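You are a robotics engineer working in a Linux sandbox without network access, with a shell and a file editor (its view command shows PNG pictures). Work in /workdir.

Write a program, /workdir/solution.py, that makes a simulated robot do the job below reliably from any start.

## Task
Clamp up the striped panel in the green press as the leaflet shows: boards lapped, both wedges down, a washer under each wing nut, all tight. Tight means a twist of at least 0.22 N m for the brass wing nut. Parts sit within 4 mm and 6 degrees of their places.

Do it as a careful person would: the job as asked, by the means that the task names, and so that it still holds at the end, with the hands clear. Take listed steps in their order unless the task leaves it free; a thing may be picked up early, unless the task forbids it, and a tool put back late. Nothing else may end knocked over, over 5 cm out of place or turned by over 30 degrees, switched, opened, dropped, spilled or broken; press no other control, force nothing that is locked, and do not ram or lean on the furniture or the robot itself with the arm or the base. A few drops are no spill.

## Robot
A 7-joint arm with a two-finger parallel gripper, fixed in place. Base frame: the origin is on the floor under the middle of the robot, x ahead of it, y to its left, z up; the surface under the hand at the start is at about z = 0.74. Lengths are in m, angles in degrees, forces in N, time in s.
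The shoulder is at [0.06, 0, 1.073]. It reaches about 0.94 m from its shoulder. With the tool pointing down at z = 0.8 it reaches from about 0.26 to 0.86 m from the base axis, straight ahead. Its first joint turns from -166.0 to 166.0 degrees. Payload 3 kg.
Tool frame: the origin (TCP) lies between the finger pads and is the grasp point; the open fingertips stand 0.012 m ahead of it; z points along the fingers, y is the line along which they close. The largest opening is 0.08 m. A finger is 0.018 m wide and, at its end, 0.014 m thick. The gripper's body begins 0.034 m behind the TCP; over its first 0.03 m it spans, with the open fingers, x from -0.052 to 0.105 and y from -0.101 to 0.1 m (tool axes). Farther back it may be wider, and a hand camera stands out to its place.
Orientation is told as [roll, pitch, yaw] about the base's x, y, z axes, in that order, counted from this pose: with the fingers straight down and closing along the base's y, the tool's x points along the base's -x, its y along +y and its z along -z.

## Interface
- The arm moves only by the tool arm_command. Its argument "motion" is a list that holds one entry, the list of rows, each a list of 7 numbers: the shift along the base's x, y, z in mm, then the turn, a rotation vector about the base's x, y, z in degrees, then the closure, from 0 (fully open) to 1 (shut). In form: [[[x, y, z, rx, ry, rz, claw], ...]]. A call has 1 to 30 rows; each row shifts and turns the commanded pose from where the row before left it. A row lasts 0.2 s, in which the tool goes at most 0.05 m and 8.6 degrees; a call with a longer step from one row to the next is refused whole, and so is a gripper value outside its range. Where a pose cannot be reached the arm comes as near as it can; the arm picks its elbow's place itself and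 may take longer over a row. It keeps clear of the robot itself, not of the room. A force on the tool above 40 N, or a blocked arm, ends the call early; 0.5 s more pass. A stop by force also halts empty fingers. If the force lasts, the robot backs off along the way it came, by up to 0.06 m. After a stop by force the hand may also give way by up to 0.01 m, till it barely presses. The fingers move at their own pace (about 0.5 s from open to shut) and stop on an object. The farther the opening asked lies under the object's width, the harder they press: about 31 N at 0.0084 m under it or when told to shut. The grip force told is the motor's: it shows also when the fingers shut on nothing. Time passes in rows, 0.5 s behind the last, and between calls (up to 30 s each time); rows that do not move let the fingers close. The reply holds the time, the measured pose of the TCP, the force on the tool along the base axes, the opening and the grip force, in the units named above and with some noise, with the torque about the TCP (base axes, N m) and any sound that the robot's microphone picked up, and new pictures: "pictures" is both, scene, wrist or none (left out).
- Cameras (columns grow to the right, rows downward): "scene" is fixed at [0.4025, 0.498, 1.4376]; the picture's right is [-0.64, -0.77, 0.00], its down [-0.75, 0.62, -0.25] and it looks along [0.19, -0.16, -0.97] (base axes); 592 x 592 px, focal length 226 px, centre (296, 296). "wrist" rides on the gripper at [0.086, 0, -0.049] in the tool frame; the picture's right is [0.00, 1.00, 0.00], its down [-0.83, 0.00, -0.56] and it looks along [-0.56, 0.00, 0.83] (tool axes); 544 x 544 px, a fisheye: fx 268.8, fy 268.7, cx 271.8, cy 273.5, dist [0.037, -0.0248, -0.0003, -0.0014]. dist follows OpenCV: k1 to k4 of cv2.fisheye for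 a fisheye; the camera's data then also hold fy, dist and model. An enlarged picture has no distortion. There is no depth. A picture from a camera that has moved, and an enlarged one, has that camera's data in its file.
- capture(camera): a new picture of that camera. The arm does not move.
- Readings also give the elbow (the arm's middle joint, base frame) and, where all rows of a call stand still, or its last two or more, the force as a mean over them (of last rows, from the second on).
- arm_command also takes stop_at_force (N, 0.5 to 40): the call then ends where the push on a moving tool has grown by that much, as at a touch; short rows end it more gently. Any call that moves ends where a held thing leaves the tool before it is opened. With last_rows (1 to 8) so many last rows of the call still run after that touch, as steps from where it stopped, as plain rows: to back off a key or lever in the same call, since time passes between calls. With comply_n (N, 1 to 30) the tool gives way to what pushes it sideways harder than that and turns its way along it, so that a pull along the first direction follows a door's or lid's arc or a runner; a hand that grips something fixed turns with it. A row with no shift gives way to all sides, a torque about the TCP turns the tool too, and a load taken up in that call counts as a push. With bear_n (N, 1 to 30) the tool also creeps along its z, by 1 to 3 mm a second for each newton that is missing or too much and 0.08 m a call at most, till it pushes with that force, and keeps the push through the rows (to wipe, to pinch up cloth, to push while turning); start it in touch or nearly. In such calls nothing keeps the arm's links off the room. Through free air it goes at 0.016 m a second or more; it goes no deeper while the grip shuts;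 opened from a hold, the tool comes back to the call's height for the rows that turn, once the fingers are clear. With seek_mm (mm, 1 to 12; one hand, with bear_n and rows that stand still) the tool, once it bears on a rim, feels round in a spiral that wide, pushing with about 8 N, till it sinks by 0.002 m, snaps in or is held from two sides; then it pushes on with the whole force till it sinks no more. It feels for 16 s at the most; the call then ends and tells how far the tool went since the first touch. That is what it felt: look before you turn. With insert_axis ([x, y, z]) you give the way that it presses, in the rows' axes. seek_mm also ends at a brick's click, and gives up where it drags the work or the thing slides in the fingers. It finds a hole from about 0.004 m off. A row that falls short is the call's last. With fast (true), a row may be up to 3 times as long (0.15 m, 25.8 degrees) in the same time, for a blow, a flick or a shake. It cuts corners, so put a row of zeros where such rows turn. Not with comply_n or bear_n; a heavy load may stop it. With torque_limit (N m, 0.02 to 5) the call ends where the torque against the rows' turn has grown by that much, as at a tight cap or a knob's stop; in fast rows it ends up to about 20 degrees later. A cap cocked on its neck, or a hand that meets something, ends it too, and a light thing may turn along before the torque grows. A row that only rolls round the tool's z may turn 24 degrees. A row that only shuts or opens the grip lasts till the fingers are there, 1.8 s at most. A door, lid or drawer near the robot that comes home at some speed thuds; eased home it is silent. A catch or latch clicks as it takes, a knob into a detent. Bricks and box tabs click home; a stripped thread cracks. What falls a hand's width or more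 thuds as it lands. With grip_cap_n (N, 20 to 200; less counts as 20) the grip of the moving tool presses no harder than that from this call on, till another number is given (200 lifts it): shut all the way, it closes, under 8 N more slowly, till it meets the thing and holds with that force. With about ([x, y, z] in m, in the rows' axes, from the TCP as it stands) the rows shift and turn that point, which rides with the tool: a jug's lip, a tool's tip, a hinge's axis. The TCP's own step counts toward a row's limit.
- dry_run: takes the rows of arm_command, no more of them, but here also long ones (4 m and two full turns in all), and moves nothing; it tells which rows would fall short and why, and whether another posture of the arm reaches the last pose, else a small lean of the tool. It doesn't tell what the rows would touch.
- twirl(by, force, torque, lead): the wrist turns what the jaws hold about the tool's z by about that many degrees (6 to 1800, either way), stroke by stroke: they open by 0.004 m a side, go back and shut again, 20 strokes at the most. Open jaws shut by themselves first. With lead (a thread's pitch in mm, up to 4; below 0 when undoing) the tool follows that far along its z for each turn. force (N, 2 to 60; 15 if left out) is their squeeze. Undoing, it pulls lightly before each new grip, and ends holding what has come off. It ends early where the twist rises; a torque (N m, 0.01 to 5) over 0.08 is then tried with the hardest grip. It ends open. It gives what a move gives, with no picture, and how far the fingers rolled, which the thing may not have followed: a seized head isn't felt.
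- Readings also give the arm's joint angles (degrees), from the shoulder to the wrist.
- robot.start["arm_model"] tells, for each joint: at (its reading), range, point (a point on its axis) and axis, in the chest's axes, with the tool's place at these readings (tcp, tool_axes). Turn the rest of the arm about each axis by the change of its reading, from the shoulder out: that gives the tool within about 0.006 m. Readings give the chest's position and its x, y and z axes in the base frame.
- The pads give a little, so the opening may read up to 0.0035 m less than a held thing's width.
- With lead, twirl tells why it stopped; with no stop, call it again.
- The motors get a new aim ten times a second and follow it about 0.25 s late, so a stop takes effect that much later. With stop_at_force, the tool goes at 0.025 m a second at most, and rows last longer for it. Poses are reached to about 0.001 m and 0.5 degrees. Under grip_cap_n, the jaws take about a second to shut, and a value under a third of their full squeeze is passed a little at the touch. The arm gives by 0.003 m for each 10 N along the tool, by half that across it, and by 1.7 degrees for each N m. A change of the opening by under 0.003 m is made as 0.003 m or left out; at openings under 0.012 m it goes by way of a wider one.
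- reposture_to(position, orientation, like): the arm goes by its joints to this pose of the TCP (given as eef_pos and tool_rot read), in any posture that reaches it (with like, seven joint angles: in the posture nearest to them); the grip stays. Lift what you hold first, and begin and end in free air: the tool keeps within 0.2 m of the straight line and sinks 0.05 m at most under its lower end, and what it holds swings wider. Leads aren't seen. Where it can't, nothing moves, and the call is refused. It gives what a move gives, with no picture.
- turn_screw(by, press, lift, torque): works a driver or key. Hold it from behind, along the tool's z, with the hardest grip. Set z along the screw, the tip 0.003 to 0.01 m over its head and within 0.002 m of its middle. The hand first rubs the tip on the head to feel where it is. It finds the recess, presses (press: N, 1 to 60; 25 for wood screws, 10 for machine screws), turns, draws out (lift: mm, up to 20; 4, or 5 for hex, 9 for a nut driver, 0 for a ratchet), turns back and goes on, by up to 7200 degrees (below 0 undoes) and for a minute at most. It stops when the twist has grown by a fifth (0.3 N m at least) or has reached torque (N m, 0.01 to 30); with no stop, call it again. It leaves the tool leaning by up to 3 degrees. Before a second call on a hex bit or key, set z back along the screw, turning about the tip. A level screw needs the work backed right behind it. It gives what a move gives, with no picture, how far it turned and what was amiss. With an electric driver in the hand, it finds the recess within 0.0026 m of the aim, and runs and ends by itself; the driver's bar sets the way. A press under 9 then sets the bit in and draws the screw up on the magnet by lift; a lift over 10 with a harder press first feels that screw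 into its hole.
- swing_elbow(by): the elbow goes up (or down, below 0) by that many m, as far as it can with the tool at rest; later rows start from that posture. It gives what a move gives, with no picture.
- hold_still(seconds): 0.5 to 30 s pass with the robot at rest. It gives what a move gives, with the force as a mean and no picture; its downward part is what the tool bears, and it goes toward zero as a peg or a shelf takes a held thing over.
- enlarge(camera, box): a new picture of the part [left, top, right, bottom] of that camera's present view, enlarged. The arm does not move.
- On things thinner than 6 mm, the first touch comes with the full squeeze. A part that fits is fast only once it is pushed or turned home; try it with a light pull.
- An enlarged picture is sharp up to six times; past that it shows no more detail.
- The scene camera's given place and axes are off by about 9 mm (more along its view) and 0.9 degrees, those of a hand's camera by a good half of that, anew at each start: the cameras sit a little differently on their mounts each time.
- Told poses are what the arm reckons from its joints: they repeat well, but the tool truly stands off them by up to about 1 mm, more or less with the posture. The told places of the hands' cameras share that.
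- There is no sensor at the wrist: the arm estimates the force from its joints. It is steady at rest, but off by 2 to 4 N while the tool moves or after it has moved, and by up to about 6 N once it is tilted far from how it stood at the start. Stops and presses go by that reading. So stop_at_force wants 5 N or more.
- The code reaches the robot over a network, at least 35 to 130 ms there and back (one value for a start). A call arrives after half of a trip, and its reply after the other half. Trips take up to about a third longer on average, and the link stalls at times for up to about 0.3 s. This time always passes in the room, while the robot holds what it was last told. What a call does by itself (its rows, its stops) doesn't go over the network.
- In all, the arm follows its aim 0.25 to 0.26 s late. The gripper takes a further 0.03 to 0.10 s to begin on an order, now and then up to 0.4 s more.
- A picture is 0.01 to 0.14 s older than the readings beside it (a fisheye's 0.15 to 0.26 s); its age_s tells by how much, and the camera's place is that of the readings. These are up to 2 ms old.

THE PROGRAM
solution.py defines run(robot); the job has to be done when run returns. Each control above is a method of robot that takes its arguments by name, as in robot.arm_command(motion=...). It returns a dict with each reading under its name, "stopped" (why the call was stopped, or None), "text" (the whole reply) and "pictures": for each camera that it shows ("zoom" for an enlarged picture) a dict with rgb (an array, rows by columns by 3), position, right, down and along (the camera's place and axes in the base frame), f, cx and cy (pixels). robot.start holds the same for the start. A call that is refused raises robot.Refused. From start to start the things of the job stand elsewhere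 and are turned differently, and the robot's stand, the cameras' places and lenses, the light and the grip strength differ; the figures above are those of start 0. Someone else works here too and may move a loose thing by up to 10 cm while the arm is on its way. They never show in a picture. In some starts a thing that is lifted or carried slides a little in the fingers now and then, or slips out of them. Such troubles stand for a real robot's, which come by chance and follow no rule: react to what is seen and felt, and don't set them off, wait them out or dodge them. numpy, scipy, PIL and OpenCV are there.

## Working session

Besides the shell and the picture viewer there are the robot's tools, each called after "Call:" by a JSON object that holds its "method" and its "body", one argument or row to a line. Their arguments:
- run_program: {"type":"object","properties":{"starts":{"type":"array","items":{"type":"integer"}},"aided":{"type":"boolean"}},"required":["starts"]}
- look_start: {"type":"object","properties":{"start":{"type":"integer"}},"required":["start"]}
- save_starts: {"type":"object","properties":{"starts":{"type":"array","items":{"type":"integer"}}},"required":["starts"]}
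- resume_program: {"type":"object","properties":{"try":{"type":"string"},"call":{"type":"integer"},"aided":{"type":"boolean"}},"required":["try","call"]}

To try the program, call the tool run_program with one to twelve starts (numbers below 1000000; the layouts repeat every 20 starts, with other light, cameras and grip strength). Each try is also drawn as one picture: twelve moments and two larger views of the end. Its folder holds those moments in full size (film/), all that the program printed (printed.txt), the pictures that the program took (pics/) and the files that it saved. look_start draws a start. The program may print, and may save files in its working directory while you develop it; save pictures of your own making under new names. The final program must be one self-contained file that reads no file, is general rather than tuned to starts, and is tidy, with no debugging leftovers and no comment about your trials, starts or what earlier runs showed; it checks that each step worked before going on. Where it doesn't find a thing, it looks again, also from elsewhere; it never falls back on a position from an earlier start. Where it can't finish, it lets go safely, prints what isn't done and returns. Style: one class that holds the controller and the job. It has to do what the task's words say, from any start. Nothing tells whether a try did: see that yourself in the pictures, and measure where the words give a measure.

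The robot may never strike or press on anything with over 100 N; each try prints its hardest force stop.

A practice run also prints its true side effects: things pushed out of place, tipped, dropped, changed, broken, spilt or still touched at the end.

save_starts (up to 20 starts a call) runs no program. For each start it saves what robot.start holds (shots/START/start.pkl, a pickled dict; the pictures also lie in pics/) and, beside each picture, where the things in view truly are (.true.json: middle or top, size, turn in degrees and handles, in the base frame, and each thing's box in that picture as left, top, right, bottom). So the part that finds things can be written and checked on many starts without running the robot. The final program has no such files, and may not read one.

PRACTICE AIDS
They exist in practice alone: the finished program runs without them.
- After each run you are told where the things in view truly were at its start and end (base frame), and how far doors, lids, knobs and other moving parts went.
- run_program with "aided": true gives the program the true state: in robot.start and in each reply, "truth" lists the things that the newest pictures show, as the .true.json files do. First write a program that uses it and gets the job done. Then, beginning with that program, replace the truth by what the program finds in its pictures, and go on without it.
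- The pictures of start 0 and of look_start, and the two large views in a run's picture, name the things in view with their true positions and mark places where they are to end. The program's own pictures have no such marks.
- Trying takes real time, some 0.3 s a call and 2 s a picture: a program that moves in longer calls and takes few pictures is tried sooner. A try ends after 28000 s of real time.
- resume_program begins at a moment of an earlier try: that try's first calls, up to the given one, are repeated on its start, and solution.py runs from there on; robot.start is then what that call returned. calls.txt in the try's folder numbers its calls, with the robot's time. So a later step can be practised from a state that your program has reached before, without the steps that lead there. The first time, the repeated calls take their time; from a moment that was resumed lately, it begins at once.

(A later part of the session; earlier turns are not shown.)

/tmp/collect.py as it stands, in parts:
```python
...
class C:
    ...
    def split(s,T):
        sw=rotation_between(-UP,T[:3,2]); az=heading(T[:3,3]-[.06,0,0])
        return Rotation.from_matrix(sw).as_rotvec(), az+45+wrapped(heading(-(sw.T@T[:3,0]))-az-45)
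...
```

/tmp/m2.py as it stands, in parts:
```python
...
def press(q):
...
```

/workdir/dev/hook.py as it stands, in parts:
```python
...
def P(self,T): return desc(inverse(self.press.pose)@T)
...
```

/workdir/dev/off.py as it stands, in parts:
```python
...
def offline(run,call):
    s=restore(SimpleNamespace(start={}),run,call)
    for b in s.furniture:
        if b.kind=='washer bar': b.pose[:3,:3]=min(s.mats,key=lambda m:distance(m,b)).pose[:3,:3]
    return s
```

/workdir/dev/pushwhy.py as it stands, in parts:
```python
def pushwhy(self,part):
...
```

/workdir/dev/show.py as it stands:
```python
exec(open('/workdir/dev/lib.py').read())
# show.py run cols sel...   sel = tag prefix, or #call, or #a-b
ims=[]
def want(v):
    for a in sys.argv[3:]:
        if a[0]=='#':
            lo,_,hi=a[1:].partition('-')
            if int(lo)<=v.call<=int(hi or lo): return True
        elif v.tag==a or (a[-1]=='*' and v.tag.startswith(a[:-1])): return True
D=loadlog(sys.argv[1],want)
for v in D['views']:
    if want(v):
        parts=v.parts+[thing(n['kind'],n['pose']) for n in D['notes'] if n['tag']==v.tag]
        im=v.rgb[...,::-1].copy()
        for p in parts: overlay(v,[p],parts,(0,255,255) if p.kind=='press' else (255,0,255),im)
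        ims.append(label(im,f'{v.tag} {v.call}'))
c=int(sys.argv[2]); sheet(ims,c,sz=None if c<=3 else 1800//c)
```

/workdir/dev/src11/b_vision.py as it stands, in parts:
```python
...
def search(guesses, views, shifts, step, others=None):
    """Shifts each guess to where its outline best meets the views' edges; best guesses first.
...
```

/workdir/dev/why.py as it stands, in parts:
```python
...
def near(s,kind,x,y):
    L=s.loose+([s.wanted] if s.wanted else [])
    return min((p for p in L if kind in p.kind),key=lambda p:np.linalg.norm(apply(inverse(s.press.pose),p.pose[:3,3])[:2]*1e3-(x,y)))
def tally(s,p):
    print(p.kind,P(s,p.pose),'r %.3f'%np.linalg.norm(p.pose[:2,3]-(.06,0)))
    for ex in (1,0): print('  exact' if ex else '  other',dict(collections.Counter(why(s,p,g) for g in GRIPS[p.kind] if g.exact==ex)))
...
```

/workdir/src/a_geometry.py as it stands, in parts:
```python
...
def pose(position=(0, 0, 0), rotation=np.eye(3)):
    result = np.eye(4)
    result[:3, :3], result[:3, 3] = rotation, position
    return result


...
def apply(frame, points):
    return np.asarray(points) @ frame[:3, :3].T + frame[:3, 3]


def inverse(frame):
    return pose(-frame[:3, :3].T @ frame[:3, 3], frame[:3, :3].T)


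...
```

View /tmp/a.png

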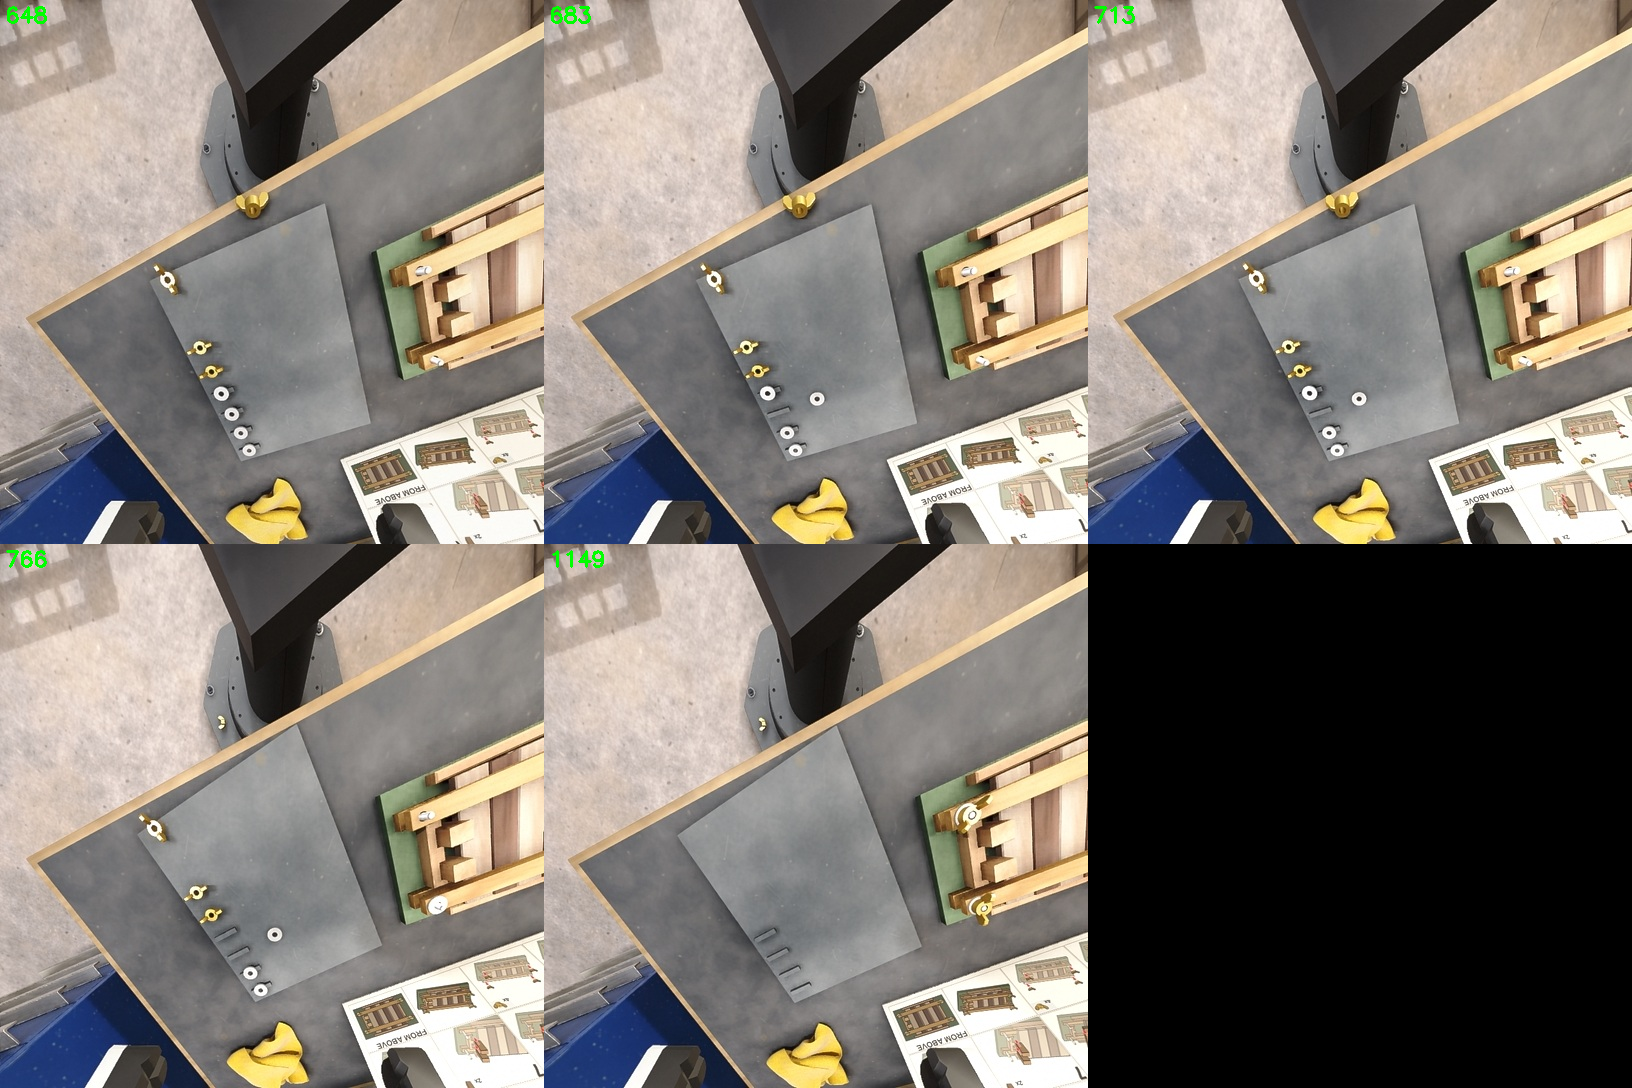

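```bash
cd /workdir; sed -n '1,/^def arm_frames/p' src/a_geometry.py; grep -n "washer bar" dev/src11/*.py | cut -c1-220; grep -h "plan washer" runs/043*/out.txt | awk '{print}' | sed -E 's/ +/ /g; s/\[ /[/g' | cut -c1-140 | awk 'NR%4==0'
```

```text
"""Clamps up the striped panel in the green press, in the order of the leaflet.

Every part is found by fitting its shape to pictures of the wrist camera, is looked at again in
the fingers, and is checked in its place before the next one is fetched. Lengths are in m unless
they are multiplied by MM; poses are 4 x 4 matrices in the base frame.
"""
from bisect import bisect_left
from contextlib import suppress
from copy import copy
from itertools import count, islice, product
from types import SimpleNamespace

import cv2
import numpy as np
from scipy.optimize import least_squares
from scipy.spatial import ConvexHull
from scipy.spatial.transform import Rotation

MM = 1e-3
UP = np.array([0.0, 0.0, 1.0])
FINGERS_DOWN = np.diag([-1.0, 1.0, -1.0])
BENCH_Z = 0.74
MAT_Z = BENCH_Z + 0.008
WASHER_BAR_Z = MAT_Z + 0.008
BENCH_HALF_LENGTH = 0.62
BENCH_FRONT = -0.21
FULL_OPENING = 0.08
NUT_OVER_WASHER = 7.5 * MM


# ---------------------------------------------------------------- poses

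def pose(position=(0, 0, 0), rotation=np.eye(3)):
    result = np.eye(4)
    result[:3, :3], result[:3, 3] = rotation, position
    return result


def turn(axis, degrees):
    return Rotation.from_rotvec(np.asarray(axis, float) * degrees, degrees=True).as_matrix()


def unit(vector):
    return vector / np.maximum(np.linalg.norm(vector, axis=-1, keepdims=True), 1e-12)


def apply(frame, points):
    return np.asarray(points) @ frame[:3, :3].T + frame[:3, 3]


def inverse(frame):
    return pose(-frame[:3, :3].T @ frame[:3, 3], frame[:3, :3].T)


def shifted(frame, shift):
    return pose(frame[:3, 3] + shift, frame[:3, :3])


def nudged(frame, step):
    """The frame moved by a shift and a rotation vector, both in its own axes."""
    return frame @ pose(step[:3], Rotation.from_rotvec(step[3:]).as_matrix())


def heading(vector):
    return np.degrees(np.arctan2(vector[1], vector[0]))


def wrapped(degrees, period=360):
    return (degrees + period / 2) % period - period / 2


def angle_between(first, second):
    return np.degrees(np.arccos(np.clip(unit(first) @ unit(second), -1, 1)))


def rotation_between(first, second):
    return turn(unit(np.cross(first, second)), angle_between(first, second))


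def tool_axes(yaw, pitch=0.0):
    """Fingers down and the camera looking along yaw; pitch above 0 lifts the camera's side."""
    return turn(UP, yaw) @ turn((0, 1, 0), pitch) @ FINGERS_DOWN


# ---------------------------------------------------------------- shapes (corners in mm)

def block(xs, ys, zs, bevel=0.0, along=2):
    """A box; the bevel runs round its section as seen along the given axis."""
    corners = []
    for signs in np.ndindex(2, 2, 2):
        corner = np.array([span[side] for span, side in zip((xs, ys, zs), signs)], float)
        for axis in {0, 1, 2} - {along}:
            corners.append(corner + np.eye(3)[axis] * bevel * (1 - 2 * signs[axis]))
    return np.unique(corners, axis=0)


def capped_block(xs, ys, height, bevel=0.8):
    """A box that stands on z = 0, with a bevel round its top."""
    inner = [(low + bevel, high - bevel) for low, high in (xs, ys)]
    return np.vstack([block(xs, ys, (0, height - bevel)), block(*inner, (height, height))])


def lathe(profile, x=0.0, y=0.0, sides=32):
    angles = np.linspace(0, 2 * np.pi, sides, endpoint=False)
    return np.vstack([np.c_[x + r * np.cos(angles), y + r * np.sin(angles), np.full(sides, z)]
                      for r, z in profile])


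def prism(profile, half_width):
    return np.array([(x, y, z) for x, z in profile for y in (-half_width, half_width)], float)


def make_shape(pieces, spacing, creased=(), holes=(), most_per_edge=200):
    """A union of convex pieces, with the edge points that a camera may see of it.

    An edge point is a row: place, direction, the normals of its two faces, whether it also shows as
    a crease, and the length (mm) it stands for. Holes are (x, y, z, radius, side) circles across z.
    """
    corners = [np.asarray(piece) * MM for piece in pieces]
    hulls = [ConvexHull(piece) for piece in corners]
    planes = [np.unique(hull.equations.round(7), axis=0) for hull in hulls]
    rows = []
    for index, (points, hull) in enumerate(zip(corners, hulls)):
        own = []
        normals = hull.equations[:, :3]
        for face, neighbours in enumerate(hull.neighbors):
            for apex, other in enumerate(neighbours):
                flatness = normals[face] @ normals[other]
                if other < face or flatness > 0.99999:
                    continue
                start, end = points[np.delete(hull.simplices[face], apex)]
                length = np.linalg.norm(end - start) / MM
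                number = min(int(length / spacing + 0.7), most_per_edge)
                upright = np.abs(normals[[face, other], 2]).min() < 0.01
                crease = index in creased and flatness < (0.8 if upright else 0.6)
                own += [[*(start + (end - start) * (k + 0.5) / number), *unit(end - start),
                         *normals[face], *normals[other], crease, length / number] for k in range(number)]
        own = np.array(own)
        for other, faces in enumerate(planes):
            if other != index:
                gaps = np.sort(own[:, :3] @ faces[:, :3].T + faces[:, 3]) / MM
                on_top = (np.abs(own[:, 2]) < 0.1 * MM) & (corners[other][:, 2].max() < 0.1 * MM)
                own = own[(gaps[:, -1] > 0.3) | (on_top & (gaps[:, -2] < -0.5))]
        rows.append(own)
    for x, y, z, radius, side in holes:
        for angle in np.linspace(0, 2 * np.pi, 24, endpoint=False):
            out = np.array([np.cos(angle), np.sin(angle), 0])
            place = (np.array([x, y, z]) + radius * out) * MM
            rows.append([[*place, *np.cross(UP, out), 0, 0, side, 0, 0, side, True, radius * np.pi / 12]])
    every = np.vstack(corners)
    edges = np.vstack(rows)
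    return SimpleNamespace(corners=corners, planes=planes, edges=edges, points=every,
                           skin=np.vstack([every, edges[:, :3]]),
                           boxes=[(piece.min(0), piece.max(0)) for piece in corners],
                           radius=np.linalg.norm(every, axis=1).max())


STUDS = np.array([(x, y, 62) for x in (132, -132) for y in (56, -56)]) * MM


def press_shape():
    """Origin in the middle of the base's top, x from the fence to the wedge block."""
    pieces = [block((-155, 155), (-95, 95), (-20, 0)),
              capped_block((-100.2, 100.2), (81, 93.2), 21.5),
              capped_block((-100.2, 100.2), (-93.2, -81), 21.5),
              capped_block((-115.4, -101.2), (-40.2, 40.2), 25.8),
              capped_block((109.5, 120.2), (-42.2, 42.2), 25.8)]
    pieces += [capped_block((102, 113), ys, 25.8)
               for ys in ((-42.2, -33.5), (-10.5, 10.5), (33.5, 42.2))]
    pieces += [lathe([(4, 0), (4, 60), (3.2, 61.8)], x, y, 24) for x, y, _ in STUDS / MM]
    return make_shape(pieces, 2.5)


def board_shape(overhang, tongue):
    """The overhang is on top toward -x, the tongue below toward +x."""
    def slab(stands_out, cut_back):
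        end = 11.8 if cut_back else 18
        profile = [(-18, stands_out), (-18 + stands_out, 0), (-18, 5.8), (-16.9, 6.85),
                   (end - 1.1, 6.85), (end, 5.8), (end, 0)]
        return prism(profile, 79.5)
    return make_shape([slab(overhang, tongue), -slab(tongue, overhang)], 0.6, creased=(0, 1),
                      most_per_edge=24)


def wedge_shape():
    """Stands along z, the narrow end down, and tapers across x."""
    def section(inset):
        half = [(10.15 - inset, -26 + inset), (12.45 - inset, 12), (12.65 - inset, 26 - inset)]
        return half + [(-x, z) for x, z in half]
    return make_shape([np.vstack([prism(section(0), 9.9), prism(section(1.1), 11)])], 1.5)


def nut_shape():
    """Origin in the middle of the hub, the wings up and along x."""
    wing = np.array([(7, -4.2), (13.6, -2.2), (19.5, 6.5), (20.1, 12.8), (17.5, 16.1), (12, 16.1),
                     (6.9, 5.5)])
    pieces = [lathe([(9.55, -5.5), (9.55, 5.5)]), prism(wing, 2.37), prism(wing * (-1, 1), 2.37)]
    return make_shape(pieces, 1.2, creased=(0,),
                      holes=[(0, 0, 5.5 * side, 4.15, side) for side in (1, -1)])


def finger_shape():
    """The finger on the +y side, its pad's face on y = 0. Its edges are those of its front."""
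    shape = make_shape([block((-9, 9), (0, 14.4), (-7.5, 12)),
                        [(x, y, z) for x in (-10, 10) for y, z in ((7, -6), (15, -6), (14, -26), (27, -26))],
                        block((-11, 11), (14, 28), (-36, -24))], 2.0)
    tip = [(8.8, y, 10.05, 0, 1, 0) for y in np.arange(1.5, 13, 0.25)]
    sides = [(8.8, y, z, 0, 0, 1) for y in (9.36, 14.35) for z in np.arange(-3, 7, 0.25)]
    shape.marks = np.pad(np.array(tip + sides) * (MM, MM, MM, 1, 1, 1), ((0, 0), (0, 8)))
    return shape


SHAPES = {
    "finger": finger_shape(),
    "palm": make_shape([block((-30, 20), (-101, 101), (-70, -34))], 50),
    "body": make_shape([block((-32, 32), (-101, 101), (-130, -34)),
                        block((-54, -20), (-50, 50), (-130, -45)),
                        block((30, 103), (-50, 50), (-130, -52))], 6),
    "flange": make_shape([lathe([(52, -290), (52, -130)], sides=10), block((-35, 35), (-88, 88), (-165, -130))], 12),
    "wrist": make_shape([lathe([(40, -62), (70, -25), (70, 25), (40, 62)], sides=10)], 12),
    "washer bar": make_shape([block((-21, 21), (-4.5, 4.5), (-8, -2))], 3),
    "wall": make_shape([block((0, 300), (-900, 900), (0, 900))], 900),
    "wall lamp": make_shape([block((-700, -555), (-900, -50), (150, 900))], 900),
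    "leaflet": make_shape([prism([(0, 7), (3, 5), (153, 263), (150, 265)], 210)], 6),
    "mat": make_shape([block((-125, 125), (-165, 165), (-8, 0))], 6),
    "press": press_shape(),
    "caul": make_shape([block((-144.7, 144.7), (-11, 11), (-8, 8), 0.5, along=0)], 1.0, creased=(0,),
                       holes=[(x, 0, 7.6 * side, 4.7, side) for x in (-132, 132) for side in (1, -1)],
                       most_per_edge=50),
    "first board": board_shape(overhang=False, tongue=True),
    "lapped board": board_shape(overhang=True, tongue=True),
    "last board": board_shape(overhang=True, tongue=False),
    "wedge": wedge_shape(),
    "washer": make_shape([lathe([(12.1, -2), (12.1, 2)], sides=48)], 1.2, creased=(0,),
                         holes=[(0, 0, 2 * side, 4.35, side) for side in (1, -1)]),
    "nut": nut_shape(),
}

NUMBERS = count()


def thing(kind, frame, **more):
    return SimpleNamespace(number=next(NUMBERS), kind=kind, shape=SHAPES[kind], pose=frame, **more)


def gap_between(first, second, most=0.02):
    """About how far two parts are apart, up to a most; below 0 where they overlap."""
    if np.linalg.norm(first.pose[:3, 3] - second.pose[:3, 3]) > first.shape.radius + second.shape.radius + most:
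        return most
    for one, other in ((first, second), (second, first)):
        points = apply(inverse(other.pose) @ one.pose, one.shape.skin)
        least, greatest = points.min(0), points.max(0)
        for faces, (low, high) in zip(other.shape.planes, other.shape.boxes):
            if (least < high + most).all() and (greatest > low - most).all():
                beyond = np.maximum(low - points, points - high)
                near = beyond.max(1) < most
                if near.any():
                    outside = np.linalg.norm(np.maximum(beyond[near], 0), axis=1)
                    inside = (points[near] @ faces[:, :3].T + faces[:, 3]).max(1)
                    most = min(most, np.where(outside > 0, np.maximum(inside, outside), inside).min())
                    if most <= 0:
                        return most
    return most


def encloses(part, point):
    local = np.r_[apply(inverse(part.pose), point), 1]
    return any((faces @ local < MM).all() for faces in part.shape.planes)


def distance(first, second):
    """How far the middles of two things are apart, seen from above."""
    return np.linalg.norm((first.pose - second.pose)[:2, 3])


def long_axis(part):
    return part.pose[:3, np.ptp(part.shape.points, axis=0).argmax()]


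def lengthwise(part):
    """A frame in a part's middle with a level y. Its x runs along the part, and is level too unless that is long."""
    axis = long_axis(part)
    pitch = angle_between(axis, UP) - 90 if part.shape.radius > 0.05 else 0
    return pose(part.pose[:3, 3], turn(UP, heading(axis)) @ turn((0, 1, 0), pitch))


def lowest(part):
    return apply(part.pose, part.shape.points)[:, 2].min()


def height_under(positions, parts):
    """The height of the highest surface of the bench or of these parts at a position, or at each of many."""
    height = np.full(np.shape(positions)[:-1], BENCH_Z)
    for part in parts:
        start = apply(inverse(part.pose), np.multiply(positions, (1, 1, 0)))
        for faces in part.shape.planes:
            rise, room = faces[:, :3] @ part.pose[2, :3], -faces[:, 3] - start @ faces[:, :3].T
            top = (room[..., rise > 0.01] / rise[rise > 0.01]).min(-1)
            height = np.where((rise * top[..., None] < room + 0.1 * MM).all(-1), np.maximum(height, top), height)
    return height[()]


# ---------------------------------------------------------------- the arm

def arm_frames(model, joints):
dev/src11/a_geometry.py:221:    "washer bars": make_shape([lathe([(24, -8), (24, -2)], sides=8)], 6),
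dev/src11/f_stock.py:120:            for part in [mat, *(part for part in self.furniture if part.kind == "washer bars"
dev/src11/h_job.py:184:        self.furniture += [thing("washer bars", pose((*part.pose[:2, 3], WASHER_BAR_Z))) for part in self.loose
 plan washer [419.63 73.46 -2.09] [0.1 0.2 84.8] grip [0. 0. 10.8] [180. 0. 60.] slack 5.0 drop 1.0 risk 0.0 cost 0.2 to [-132. -56. 48.4] [
 plan washer [278.45 68.12 -10.09] [0. 0.1 85.9] grip [0. 0. 10.8] [180. 0. 180.] slack 5.0 drop 1.0 risk 1.9 cost 2.1 to [-132. -56. 48.4] 
 plan washer [419.27 129.82 -1.68] [0.2 0.3 85.3] grip [0. 0. 10.8] [180. 0. -45.] slack 5.0 drop 2.5 risk 1.1 cost 1.6 to [132. 56. 48.4] [
 plan washer [420.48 10.05 -1.89] [0.2 0.3 86.6] grip [0. 0. 10.8] [180. 0. 120.] slack 2.0 drop 1.5 risk 1.1 cost 1.4 to [-132. 56. 48.4] [
 plan washer [436.87 51.38 -1.34] [-0.1 0.2 84.2] grip [0. 0. 10.8] [180. 0. 180.] slack 5.0 drop 2.5 risk 0.0 cost 0.5 to [132. -56. 48.4] 
 plan washer [404.02 33.47 -1.51] [0.1 0.1 87. ] grip [0. 0. 10.8] [-180. 0. -165.] slack 5.0 drop 2.5 risk 0.0 cost 0.5 to [132. -56. 48.4]
 plan washer [423.07 86.87 -1.36] [0.2 0.2 90.2] grip [0. 0. 10.8] [180. 0. 180.] slack 5.0 drop 3.0 risk 0.0 cost 0.6 to [132. -56. 48.4] [
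 plan washer [431.79 41.52 -1.67] [0.2 0.2 96.9] grip [0. 0. 10.8] [180. 0. 120.] slack 5.0 drop 2.5 risk 0.7 cost 1.2 to [132. 56. 48.4] [0
 plan washer [436.39 120.04 -1.9 ] [0.2 0.2 97.4] grip [0. 0. 10.8] [180. 0. -60.] slack 5.0 drop 2.0 risk 0.9 cost 1.3 to [132. -56. 48.4] 
 plan washer [417.18 118.54 -1.65] [0.3 0.3 98.3] grip [0. 0. 10.8] [180. 0. -105.] slack 5.0 drop 2.0 risk 0.0 cost 0.4 to [-132. 56. 48.4]
 plan washer [420.03 89.69 -0.91] [-0.1 0.1 38.9] grip [0. 0. 10.8] [180. 0. 180.] slack 5.0 drop 1.5 risk 0.6 cost 0.9 to [-132. 56. 48.4] 
 plan washer [407.44 90.23 -2.31] [0.1 0.2 75.7] grip [0. 0. 10.8] [180. 0. -30.] slack 5.0 drop 2.0 risk 1.1 cost 1.5 to [132. 56. 48.4] [0
 plan washer [406.61 11.47 -2.27] [0.1 0.2 78.1] grip [0. 0. 10.8] [180. 0. -30.] slack 5.0 drop 2.5 risk 1.0 cost 1.5 to [132. -56. 48.4] [
 plan washer [423.18 -5.1 -1.58] [-0. 0.1 44.6] grip [0. 0. 10.8] [180. 0. -90.] slack 5.0 drop 3.0 risk 0.2 cost 0.8 to [132. 56. 48.4] [0.
 plan washer [421.57 10.49 -1.79] [0. 0.3 56.7] grip [0. 0. 10.8] [180. 0. 165.] slack 5.0 drop 2.0 risk 0.7 cost 1.1 to [132. 56. 48.4] [0.
 plan washer [413.49 4.76 -2.02] [0. 0.2 80. ] grip [0. 0. 10.8] [-180. 0. -120.] slack 3.2 drop 2.5 risk 0.6 cost 1.1 to [132. 56. 48.4] [0
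 plan washer [407.81 76.62 -1.86] [0.4 -0. 135.3] grip [0. 0. 10.8] [180. 0. -90.] slack 5.0 drop 2.5 risk 0.9 cost 1.4 to [132. 56. 48.4] [
 plan washer [406.34 115.92 -1.96] [0.3 0.1 133.9] grip [0. 0. 10.8] [180. 0. 60.] slack 5.0 drop 2.5 risk 0.0 cost 0.5 to [132. -56. 48.4] 
```

```bash
cd /workdir; cat > dev/wash.py <<'E'
import re,glob,numpy as np,sys
R=[]
num=r'[-\d.e+]+'
for f in sorted(glob.glob('/workdir/runs/0[34]*/out.txt')):
    run=f.split('/')[-2]
    if run[:3] not in sys.argv[1:]: continue
    plans=[];cur=None
    for l in open(f):
        if l.startswith('  plan washer') and 'none' not in l:
            n=list(map(float,re.findall(r'-?\d+\.?\d*',l))); plans.append(n)
        elif ' again ' in l and plans:
            n=min(plans,key=lambda n:n[15]); plans=[]
            cur=dict(run=run,call=int(re.search(r'\[(\d+)\]',l)[1]),z=n[2],yaw=abs((n[5]+n[11]+90)%180-90),slack=n[12],out='?',hz=np.nan,op=np.nan); R.append(cur)
        elif l.startswith('  plan') and 'washer' not in l: cur=None; plans=[]
        elif cur and 'in hand' in l and np.isnan(cur['hz']):
            n=list(map(float,re.findall(r'-?\d+\.?\d*',l))); cur['hz']=n[3]; cur['op']=float(re.search(r'open (\S+)',l)[1])
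        elif cur and l.startswith('A try') and cur['out']=='?': cur['out']='left' if 'left' in l or 'come up' in l else l[30:60]; plans=[]
        elif cur and 'placed washer' in l and cur['out']=='?': cur['out']='ok'
for lo,hi in((0,30),(30,45),(45,60),(60,75),(75,91)):
    S=[r for r in R if lo<=r['yaw']<hi and r['z']>-5]
    print(lo,hi,len(S),'left',sum(r['out']=='left' for r in S),'other',[r['out'] for r in S if r['out'] not in('ok','left')],'hz',np.nanpercentile([r['hz'] for r in S],[0,10,50,90,100]).round(2),'op',np.nanpercentile([r['op'] for r in S],[0,10,50,90,100]).round(1))
for r in R:
    if r['out']!='ok' or r['run'].endswith('146'): print(r)
E
python3 dev/wash.py 034 037 039 043 2>/dev/null; grep -c "left the tool; the commanded pose is \[" runs/03[479]*/out.txt runs/043*/out.txt | grep -v ":0" | sed 's/runs.//; s/.out.txt//' | tr '\n' ' '; grep -h "A try.*\(left\|come up\|slipped\)" runs/03[479]*/out.txt runs/043*/out.txt | cut -c1-32 | sort | uniq -c
```

```text
0 30 14 left 1 other [] hz [-0.41 -0.32 -0.1   0.2   0.39] op [21.2 21.3 21.4 22.7 23. ]
30 45 43 left 6 other [] hz [-0.62 -0.13  0.12  0.53  0.83] op [21.3 21.9 22.6 22.7 22.8]
45 60 35 left 0 other [] hz [-0.37 -0.    0.25  0.57  1.47] op [21.2 21.9 22.5 22.8 22.8]
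60 75 19 left 0 other ['the fingers did not get round '] hz [-0.13  0.    0.2   0.6   0.99] op [21.1 21.3 21.4 21.6 22.6]
75 91 36 left 0 other [] hz [-0.23 -0.1   0.23  0.66  1.03] op [21.3 21.5 22.4 22.6 22.7]
{'run': '039_start130', 'call': 512, 'z': -1.86, 'yaw': 42.30000000000001, 'slack': 5.0, 'out': 'left', 'hz': nan, 'op': nan}
{'run': '039_start130', 'call': 610, 'z': -2.08, 'yaw': 44.89999999999998, 'slack': 5.0, 'out': 'left', 'hz': nan, 'op': nan}
{'run': '039_start136', 'call': 662, 'z': -1.5, 'yaw': 65.30000000000001, 'slack': 5.0, 'out': 'the fingers did not get round ', 'hz': nan, 'op': nan}
{'run': '043_start141', 'call': 643, 'z': -2.09, 'yaw': 35.19999999999999, 'slack': 5.0, 'out': 'left', 'hz': nan, 'op': nan}
{'run': '043_start141', 'call': 674, 'z': -13.91, 'yaw': 6.399999999999977, 'slack': 5.0, 'out': '?', 'hz': 0.7, 'op': 22.6}
{'run': '043_start141', 'call': 694, 'z': -10.24, 'yaw': 89.89999999999998, 'slack': 5.0, 'out': 'left', 'hz': nan, 'op': nan}
{'run': '043_start146', 'call': 636, 'z': -1.61, 'yaw': 36.099999999999994, 'slack': 5.0, 'out': 'left', 'hz': nan, 'op': nan}
{'run': '043_start146', 'call': 671, 'z': -1.67, 'yaw': 36.89999999999998, 'slack': 5.0, 'out': 'left', 'hz': nan, 'op': nan}
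{'run': '043_start146', 'call': 702, 'z': -1.74, 'yaw': 37.0, 'slack': 5.0, 'out': 'left', 'hz': nan, 'op': nan}
{'run': '043_start146', 'call': 734, 'z': -1.74, 'yaw': 37.80000000000001, 'slack': 5.0, 'out': 'ok', 'hz': -0.62, 'op': 21.4}
{'run': '043_start146', 'call': 819, 'z': -1.56, 'yaw': 36.3, 'slack': 5.0, 'out': 'ok', 'hz': -0.01, 'op': 22.7}
{'run': '043_start146', 'call': 842, 'z': -1.65, 'yaw': 6.700000000000003, 'slack': 5.0, 'out': 'ok', 'hz': -0.23, 'op': 22.5}
{'run': '043_start146', 'call': 867, 'z': -9.93, 'yaw': 82.30000000000001, 'slack': 5.0, 'out': 'ok', 'hz': 0.08, 'op': 22.3}
{'run': '043_start148', 'call': 615, 'z': -0.52, 'yaw': 8.099999999999994, 'slack': 5.0, 'out': 'left', 'hz': nan, 'op': nan}
034_start73:1 039_start130:1 043_start141:2 043_start144:2 043_start148:1 043_start156:1       2 A try with the caul failed: the 
      4 A try with the lapped board fail
     11 A try with the nut failed: the a
      8 A try with the washer failed: th
      1 A try with the wedge failed: the
```

```bash
cd /workdir; cat > dev/nutslip.py <<'E'
import re,glob,numpy as np,sys,collections
R=[]
for f in sorted(glob.glob('/workdir/runs/0[3-9]*/out.txt')):
    run=f.split('/')[-2]
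    if run[:3] not in sys.argv[1:]: continue
    T={int(l.split()[0]):float(l.split()[1]) for l in open(f.replace('out.txt','calls.txt')) if l[0].isdigit()}
    plans=[];cur=None
    for l in open(f):
        if l.startswith('  plan') and 'none' not in l:
            n=list(map(float,re.findall(r'-?\d+\.?\d*',l))); plans.append((l.split('[')[0][7:].strip(),n))
        elif ' again ' in l and plans:
            k,n=min(plans,key=lambda n:n[1][15]); plans=[]
            cur=dict(run=run,kind=k,call=int(re.search(r'\[(\d+)\]',l)[1]),at=n[:6],grip=n[6:12],out='ok'); R.append(cur)
        elif cur and 'left the tool' in l and not l.startswith('A try'):
            c=int(re.search(r'\[(\d+)\]',l)[1]); cur['out']='left +%d %.1fs %s'%(c-cur['call'],T[c]-T[cur['call']+3],re.search(r'row \d+',l)[0])
print(collections.Counter(r['kind'] for r in R))
print(collections.Counter((r['grip'][2],abs(r['grip'][5])%180) if abs(r['grip'][3])==180 and r['grip'][4]==0 else 'side' for r in R if r['kind']=='nut'))
for r in R:
    if r['out']!='ok': print(*r.values())
E
python3 dev/nutslip.py 030 032 034 037 038 039 043
```

```text
Counter({'nut': 286, 'lapped board': 232, 'caul': 221, 'washer': 176, 'wedge': 124, 'first board': 72, 'last board': 46})
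Counter({(10.5, 157.5): 89, 'side': 84, (10.5, 0.0): 40, (10.5, 22.5): 39, (16.0, 90.0): 27, (12.5, 22.5): 3, (19.0, 90.0): 3, (12.5, 157.5): 1})
030_start42 nut 723 [132.56, 55.88, 56.13, 0.5, -0.0, 60.8] [0.0, 0.0, 10.5, 180.0, 0.0, 157.5] left +20 21.0s row 3
030_start42 nut 761 [132.24, 55.76, 56.73, 0.2, -0.1, 37.5] [0.0, 0.0, 10.5, 180.0, 0.0, 157.5] left +12 12.9s row 3
030_start42 nut 801 [132.29, 56.14, 57.44, -0.5, -0.3, -132.9] [0.0, 0.0, 10.5, 180.0, 0.0, 157.5] left +16 21.7s row 11
030_start45 lapped board 321 [-344.48, 27.68, -3.85, 0.4, 0.2, 96.2] [-3.1, -8.0, 14.2, 180.0, 0.0, -90.0] left +5 2.5s row 4
030_start46 nut 858 [132.34, -55.8, 57.21, -0.2, 0.0, 135.2] [0.0, 0.0, 10.5, 180.0, 0.0, 157.5] left +5 5.7s row 19
030_start46 nut 879 [139.87, -55.74, 57.86, 0.4, 0.3, 37.2] [0.0, 0.0, 10.5, 180.0, 0.0, -22.5] left +8 6.0s row 4
030_start46 nut 974 [328.24, 27.39, -5.97, 0.4, 0.2, -6.7] [0.0, 0.0, 10.5, 180.0, 0.0, 157.5] left +5 4.7s row 14
030_start51 lapped board 304 [-379.7, 61.77, -4.3, 0.5, 0.3, -6.0] [-3.1, -8.0, 14.2, 180.0, 0.0, -90.0] left +4 1.2s row 4
030_start55 caul 163 [309.08, -2.5, -3.58, 0.2, 0.0, 89.4] [-42.0, 0.0, 12.0, 180.0, 0.0, 180.0] left +5 3.0s row 5
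030_start55 first board 290 [-244.35, -11.42, -4.87, 0.2, 0.1, 0.3] [-3.1, -8.0, 14.2, 180.0, 0.0, -90.0] left +5 3.0s row 5
030_start58 nut 955 [-131.93, 55.75, 55.51, -0.1, -0.0, -90.7] [0.0, 0.0, 10.5, 180.0, 0.0, -22.5] left +5 7.1s row 27
032_start21 wedge 174 [-152.65, -136.61, -6.82, -31.9, 85.9, -50.7] [-10.0, 0.0, 0.0, -90.0, 0.0, -90.0] left +5 6.5s row 23
032_start30 lapped board 185 [-445.24, 56.3, -8.44, -0.1, -28.8, 0.4] [0.46, -30.0, 7.43, -162.0, 0.0, 90.0] left +5 2.2s row 1
034_start73 lapped board 223 [-317.53, 71.7, -4.78, 0.2, 0.5, -2.0] [-3.1, -8.0, 14.2, 180.0, 0.0, -90.0] left +5 3.2s row 6
034_start73 lapped board 336 [-381.5, 73.68, -5.15, 0.2, 0.2, -2.0] [-3.1, -8.0, 14.2, 180.0, 0.0, -90.0] left +5 3.8s row 8
034_start73 wedge 473 [-199.69, -56.85, -7.88, 90.0, 0.6, 106.1] [0.0, 6.76, 10.19, -0.0, -75.0, 90.0] left +5 4.0s row 11
039_start130 washer 512 [425.84, 34.56, -1.86, 0.0, 0.3, 42.3] [0.0, 0.0, 10.8, 180.0, 0.0, -0.0] left +5 3.3s row 7
039_start130 washer 610 [430.54, -5.35, -2.08, -0.0, 0.2, 44.9] [0.0, 0.0, 10.8, 180.0, 0.0, 180.0] left +5 4.1s row 11
039_start139 nut 920 [305.99, 86.99, -5.94, 0.3, 0.1, -1.2] [0.0, 0.0, 10.5, 180.0, 0.0, 157.5] left +5 3.8s row 9
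039_start139 nut 953 [270.63, 76.92, -5.94, -0.2, -0.0, -158.0] [0.0, 0.0, 10.5, 180.0, 0.0, 157.5] left +5 2.6s row 3
039_start139 nut 984 [263.34, 104.26, -0.45, 123.9, -0.1, 179.8] [-0.0, 7.55, 5.1, -0.0, 57.0, -90.0] left +5 2.9s row 6
039_start139 nut 1035 [279.2, 74.03, -5.99, 0.1, 0.3, 70.4] [0.0, 0.0, 10.5, 180.0, 0.0, 157.5] left +5 2.6s row 4
043_start141 washer 643 [419.63, 73.46, -2.09, 0.1, 0.2, 84.8] [0.0, 0.0, 10.8, 180.0, 0.0, 60.0] left +5 4.2s row 12
043_start141 washer 694 [276.96, 67.12, -10.24, 0.2, -0.1, 179.9] [0.0, 0.0, 10.8, 180.0, 0.0, 90.0] left +5 2.9s row 5
043_start141 nut 1025 [454.33, -162.61, -10.9, 0.5, -31.4, 178.7] [1.55, -0.0, 9.8, 180.0, 15.0, -0.0] left +5 3.8s row 10
043_start141 nut 1306 [232.73, -139.54, -3.6, 90.9, -19.8, 37.5] [2.51, 6.91, 14.24, 0.0, -75.0, 70.0] left +5 3.4s row 8
043_start142 caul 457 [262.98, -10.47, -3.21, 0.2, 0.1, 90.0] [-42.0, 0.0, 12.0, 180.0, 0.0, 180.0] left +4 1.6s row 4
043_start144 nut 651 [410.42, -83.66, -6.36, -0.3, -0.0, -177.3] [0.0, 0.0, 10.5, 180.0, 0.0, -0.0] left +5 5.3s row 17
043_start144 nut 684 [408.29, -44.18, -6.86, 0.4, -0.0, 2.7] [0.0, 0.0, 10.5, 180.0, 0.0, 157.5] left +5 8.3s row 30
043_start146 lapped board 289 [-292.66, 65.52, -4.65, 0.2, 0.4, -0.0] [-3.1, -8.0, 14.2, 180.0, 0.0, -90.0] left +5 3.0s row 5
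043_start146 lapped board 390 [-250.72, 4.21, -4.47, 0.6, 0.1, -0.1] [-3.1, -8.0, 14.2, 180.0, 0.0, -90.0] left +5 2.9s row 5
043_start146 washer 636 [428.65, 1.97, -1.61, 0.1, 0.3, 96.1] [0.0, 0.0, 10.8, 180.0, 0.0, -60.0] left +5 2.0s row 1
043_start146 washer 671 [431.79, 41.52, -1.67, 0.2, 0.2, 96.9] [0.0, 0.0, 10.8, 180.0, 0.0, 120.0] left +5 3.2s row 7
043_start146 washer 702 [434.23, 80.62, -1.74, 0.2, 0.1, 97.0] [0.0, 0.0, 10.8, 180.0, 0.0, 120.0] left +4 1.4s row 4
043_start148 washer 615 [420.49, 131.49, -0.52, -0.2, 0.2, 38.1] [0.0, 0.0, 10.8, 180.0, 0.0, -30.0] left +5 4.2s row 11
043_start148 nut 829 [469.94, 97.6, -9.83, 89.5, 20.2, 101.3] [-2.02, 5.55, 11.04, -180.0, -80.0, -70.0] left +3 0.0s row 2
043_start148 nut 979 [324.3, -5.15, 0.03, 123.3, 0.6, 0.7] [0.0, 7.55, 5.1, -0.0, -57.0, 90.0] left +5 2.8s row 5
043_start149 caul 518 [200.54, -7.27, -3.61, 0.2, 0.0, 89.5] [-90.0, 0.0, 10.0, 180.0, 0.0, 180.0] left +5 2.8s row 5
043_start156 nut 795 [411.03, -33.54, -6.14, -0.3, -0.1, 177.3] [0.0, 0.0, 10.5, 180.0, 0.0, -22.5] left +5 8.3s row 30
043_start157 nut 973 [295.96, 64.88, -5.98, -0.3, -0.1, -177.8] [0.0, 0.0, 10.5, 180.0, 0.0, 157.5] left +5 2.9s row 5
```

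```bash
cd /workdir; cp -r src dev/src12
cat > /tmp/t1.py <<'E'
import sys; sys.argv=sys.argv[:1]
exec(open('/workdir/dev/plans.py').read()); exec(open('/workdir/dev/pushwhy.py').read())
s=offline('043_start156',1042); p=near(s,'nut',179,-49)
print('base pos',p.pose[:3,3], 'shoulder in press',apply(inverse(s.press.pose),apply(s.chest,s.arm['point'][0]))*1e3,[P(s,m.pose) for m in s.mats])
tally(s,p); pushwhy(s,p)
E
python3 /tmp/t1.py | cut -c1-220; python3 dev/show.py 043_start156 3 nut36; cat dev/lies.py | cut -c1-250
```

```text
base pos [0.39 0.08 0.75] shoulder in press [ 206.31 -389.76  313.54] ['[314.74  -8.19 -11.6 ] [ 0.   0.  -2.7]', '[-322.29   -6.17  -11.37] [0.  0.  0.3]']
nut [178.78 -49.16 -10.35] [-12.1 -26.6  30.1] r 0.342
  exact {'body/press': 4, 'finger/bench': 6, 'finger/press': 2}
  other {'lean': 1654, 'finger/bench': 1129, 'body/press': 2, 'finger/mat': 9}
[0.74, 0.748, np.float64(0.7397738730431657)] 0.7715715766011381
[  0. 100.] {'finger/mat': 24, 'body/press': 8, 'ok': 7, 'body/nut': 4, 'body/bench': 5} False
import sys; A=sys.argv[1:]; sys.argv=sys.argv[:1]
exec(open('/workdir/dev/plans.py').read())
from multiprocessing import Pool
kind,N=A[0],int(A[1]); kind={'board':'lapped board','first':'first board','last':'last board'}.get(kind,kind); step={'wedge':9,'nut':17,'washer':13,'lapped board':5,'first board':2,'last board':7,'caul':11}[kind]
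def state(run):
    cks=sorted(int(f.split('_')[-1][:-4]) for f in glob.glob(f'/workdir/runs/{run}/ck_*'))
    for c in cks:
        s=offline(run,c)
        if len(s.placed)==step: return s
RUNS=['037_start%d'%k for k in(103,104,105,106,108,112,114,115,116,117)]
def one(i):
    g=np.random.default_rng(i); s=state(RUNS[i%10])
    BARS=os.environ.get('BARS'); bars=[b for b in s.furniture if b.kind=='washer bar']
    if BARS: s.loose=[p for p in s.loose if p.kind!=kind]
    else: s.loose=[p for p in s.loose if p.kind!=kind or (p.walnut and kind=='lapped board')]
    for _ in range(200):
        x,y=g.choice([-1,1])*g.uniform(160,235),g.uniform(-130,130)
        if BARS: x,y=apply(inverse(s.press.pose),bars[g.integers(len(bars))].pose[:3,3])[:2]*1e3+g.uniform(-30,30,2)
        base={'wedge':turn((0,1,0),90)@turn(UP,90*g.integers(4)),'washer':np.eye(3),'nut':turn((1,0,0),120*g.integers(2))}.get(kind,turn(UP,90*(kind=='caul')))
        yaw=turn(UP,g.uniform(0,360) if step in(9,13,17) or i%3==0 else g.normal(0,6)+180*g.integers(2)); obs=[thing(o.kind,shifted(o.pose,UP*.002)) for o in bars]+[o for o in s.obstacles() if o.kind not in('wall','wall lamp')]
        def drop(a,b):
            R=s.press.pose[:3,:3]@yaw@turn((0,1,0),a)@turn((1,0,0),b)@base; lo,hi=0,.04
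            f=lambda h:resting(kind,apply(s.press.pose,(x*MM,y*MM,0)),R,BENCH_Z+h)
            ok=lambda h:all(gap_between(f(h),o,.001)>=0 for o in obs)
            if ok(0): return f(0)
            for _ in range(7):
                m=(lo+hi)/2
                lo,hi=(lo,m) if ok(m) else (m,hi)
            return f(hi)
        a=b=0; p=drop(0,0)
        for u in (5,1.2)[:1+(step not in(9,13,17))]:
          for _ in range(8):
            q,da,db=min(((drop(a+da,b+db),da,db) for da,db in((5,0),(-5,0),(0,u),(0,-u))+((5,u),(5,-u),(-5,u),(-5,-u))*(u<5)),key=lambda t:t[0].pose[2,3])
            if q.pose[2,3]>p.pose[2,3]-1e-5: break
            p,a,b=q,a+da,b+db
        if p.pose[2,3]<BENCH_Z+(.022 if step in(9,13,17) else .035) and lowest(p)<MAT_Z+.001: break
    p.walnut=kind=='first board'; s.loose.append(p); d=P(s,p.pose); t=time.process_time()
    if len(A)>2: tally(s,p); print(d,[(m.kind,P(s,m.pose)) for m in s.loose+s.mats if m is not p and gap_between(m,p,.04)<.04]); print(sum(bool(s.pick_option(p,p.pose,g)) for g in GRIPS[kind]))
    r=play(s,step+1,step)
    if len(A)>2: s.loose+=[p]*(p not in s.loose); tally(s,p); print([(m.kind,P(s,m.pose)) for m in s.loose if m.kind=="caul"],sum(bool(s.pick_option(p,p.pose,g)) for g in GRIPS[kind]))
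    return i,(a,b),d,r,time.process_time()-t
if __name__=='__main__':
  with Pool(2) as pool: R=pool.map(one,list(map(int,A[2:])) or range(N))
  for r in R:
    if ':' in r[3] or r[3].count('[')>2: print(*r)
  print(collections.Counter((r[3].count('[c'),r[3].count('[p'),':' in r[3]) for r in R),max(r[4] for r in R))
```

View /tmp/a.png

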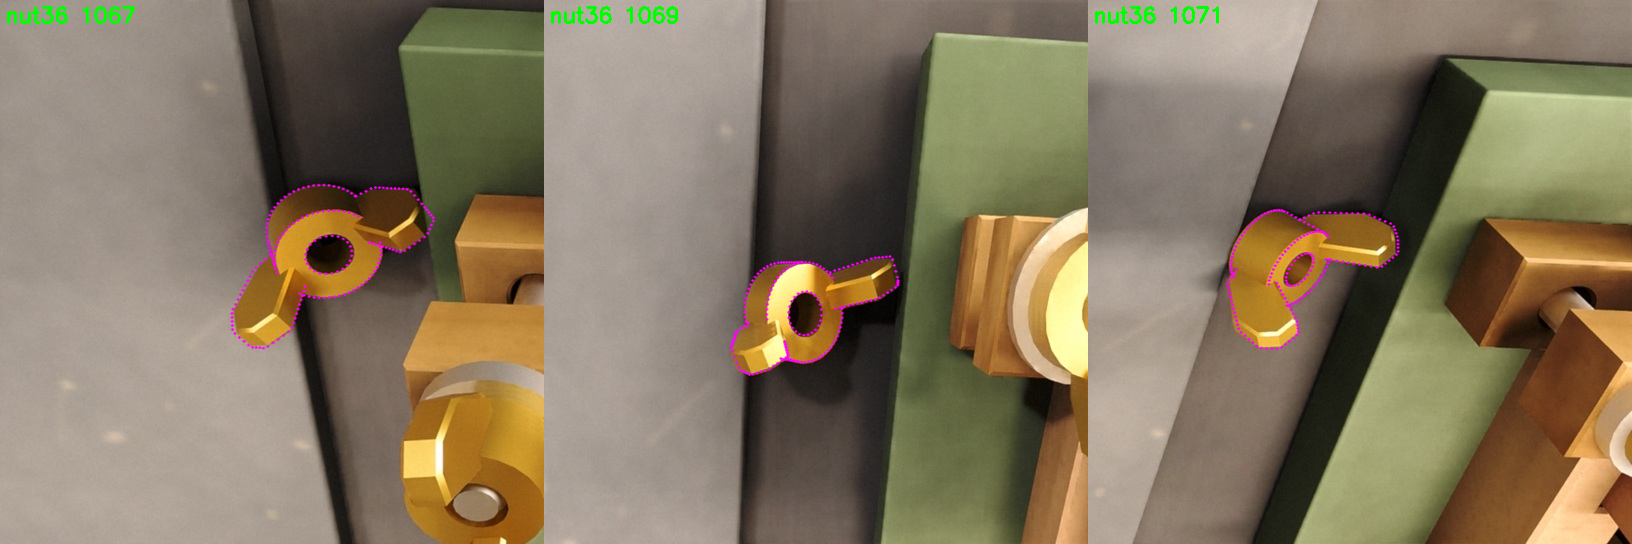

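```bash
cd /workdir; cat > solution.py <<'E'
def run(robot):
    s=robot.start; print({k:s[k] for k in('eef_pos','tool_rot','force','gripper_width','time_s')})
    r=robot.arm_command(motion=[[[0,0,0,0,0,0,1.0]]*2]); print(r['text'])
E
```

```text
(no output)
```

Call:
{"method": "resume_program", "body": {
  "try": "043_start150",
  "call": 444
}}

```text
start 150: the program ran to its end; ended at 692 s after 1 calls; force stops 1, the hardest at 116 N; side effects: bp wedge1 is still touched; picture: runs/044_start150/film.png
truly, at the start (base frame, m): walnut edge board middle [0.219, 0.621, 0.755], turned -45.0 degrees; pale lapped board middle [0.049, 0.78, 0.751], turned -44.0 degrees; walnut lapped board middle [-0.034, 0.549, 0.755], turned -163.0 degrees; pale lapped board middle [0.174, 0.667, 0.755], turned -45.0 degrees; walnut lapped board middle [0.129, 0.712, 0.755], turned -45.0 degrees; pale edge board middle [0.035, 0.625, 0.755], turned 45.0 degrees; beech wedge middle [0.075, 0.503, 0.774], turned -112.0 degrees; beech wedge middle [0.067, 0.445, 0.774], turned -13.0 degrees; oak caul middle [0.476, 0.267, 0.756], turned 43.0 degrees; thick washer middle [0.631, 0.131, 0.758], turned -47.0 degrees; oak caul middle [0.508, 0.232, 0.756], turned 43.0 degrees; thick washer middle [0.66, 0.158, 0.758], turned -47.0 degrees; oak caul middle [0.541, 0.197, 0.756], turned 43.0 degrees; thick washer middle [0.689, 0.185, 0.758], turned -47.0 degrees; oak caul middle [0.574, 0.162, 0.756], turned 43.0 degrees; thick washer middle [0.718, 0.212, 0.758], turned -47.0 degrees
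truly, at the end (base frame, m): walnut edge board middle [0.27, 0.486, 0.783], turned -44.0 degrees; pale lapped board middle [0.334, 0.424, 0.783], turned -44.0 degrees; walnut lapped board middle [0.313, 0.445, 0.783], turned -44.0 degrees; pale lapped board middle [0.292, 0.466, 0.783], turned -44.0 degrees; walnut lapped board middle [0.356, 0.403, 0.783], turned -44.0 degrees; pale edge board middle [0.379, 0.382, 0.783], turned -44.0 degrees; beech wedge middle [0.416, 0.377, 0.786], turned 136.0 degrees; beech wedge middle [0.068, 0.444, 0.774], turned -13.0 degrees; oak caul middle [0.476, 0.267, 0.756], turned 43.0 degrees; thick washer middle [0.631, 0.131, 0.758], turned -47.0 degrees; oak caul middle [0.291, 0.388, 0.768], turned 136.0 degrees; thick washer middle [0.66, 0.158, 0.758], turned -47.0 degrees; oak caul middle [0.37, 0.468, 0.768], turned 136.0 degrees; thick washer middle [0.689, 0.185, 0.758], turned -47.0 degrees; oak caul middle [0.574, 0.162, 0.756], turned 43.0 degrees; thick washer middle [0.718, 0.212, 0.758], turned -47.0 degrees
{'eef_pos': [0.0681, 0.4445, 0.7938], 'tool_rot': [0.1, -0.2, 76.2], 'force': [1.0, 0.4, 1.0], 'gripper_width': 0.0351, 'time_s': 691.3}
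time_s: 692.2
eef_pos: [0.0682, 0.4443, 0.7951]
tool_rot: [-0.2, 0.4, 76.7]
force: [-0.2, 1.2, -0.8]
mean force: [1.21, 0.31, 2.54]
ft_torque: [-0.22, 0.08, -0.01]
gripper_width: 0.0248
gripper_force: 24.0
joint angles: [73.2, 18.1, 13.1, 146.3, -14.6, 16.9, 22.9]
elbow: [0.0929, 0.173, 1.348]
joints allow a turn about the tool's z of: [130.0, -270.0]
chest position: [0.0, -0.0001, 1.073]
chest axes: [[1.0, 0.0, 0.0], [0.0, 1.0, 0.0], [0.0, 0.0, 1.0]]
stops so far: 1, the hardest at 116 N
stopped in row 2: the force on the tool passed its limit at 116 N (the readings are from after the stop); the commanded pose is now the measured one
```

```bash
cd /workdir; cat > solution.py <<'E'
import numpy as np
def run(robot):
    s=robot.start; p0=np.array(s['eef_pos']); r0=np.array(s['tool_rot']); g=np.random.default_rng(0)
    O=1-35.2/80
    def shut(tag,**k):
        r=robot.arm_command(motion=[[[0,0,0,0,0,0,1.0]]*2],**k)
        return r,(r['stopped'] or '')[55:66]+str([v for k,v in r.items() if 'hardest press' in k] or '')
    r,t=shut('cap',grip_cap_n=40); print('cap40',t,r['eef_pos'],r['tool_rot'],r['gripper_width'],r['gripper_force'],r['time_s'],r['mean force'])
    a=np.radians(r0[2]); ey=np.array([-np.sin(a),np.cos(a),0]); first=dict(grip_cap_n=200)
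    for dz in np.arange(-4,4.1,.5):
        out=[]
        for i in range(4):
            r=robot.arm_command(motion=[[[0,0,0,0,0,0,O]]*2],**first); first={}
            d=(p0-r['eef_pos'])*1e3+(0,0,dz+g.uniform(-.25,.25))+ey*(.3 if i%2 else -.3); w=r0-r['tool_rot']+(0,0,g.uniform(-.5,.5))
            r=robot.arm_command(motion=[[[d[0],d[1],d[2]+3,*w,O],[0,0,-3,0,0,0,O],[0,0,0,0,0,0,O]]]); z=r['eef_pos'][2]
            r,t=shut('plain'); out.append('%.1f/%.0f %s'%((r['eef_pos'][2]-z)*1e3,r['mean force'][2],t))
        print(dz,out,r['gripper_width'],r['gripper_force'])
E
```

```text
(no output)
```

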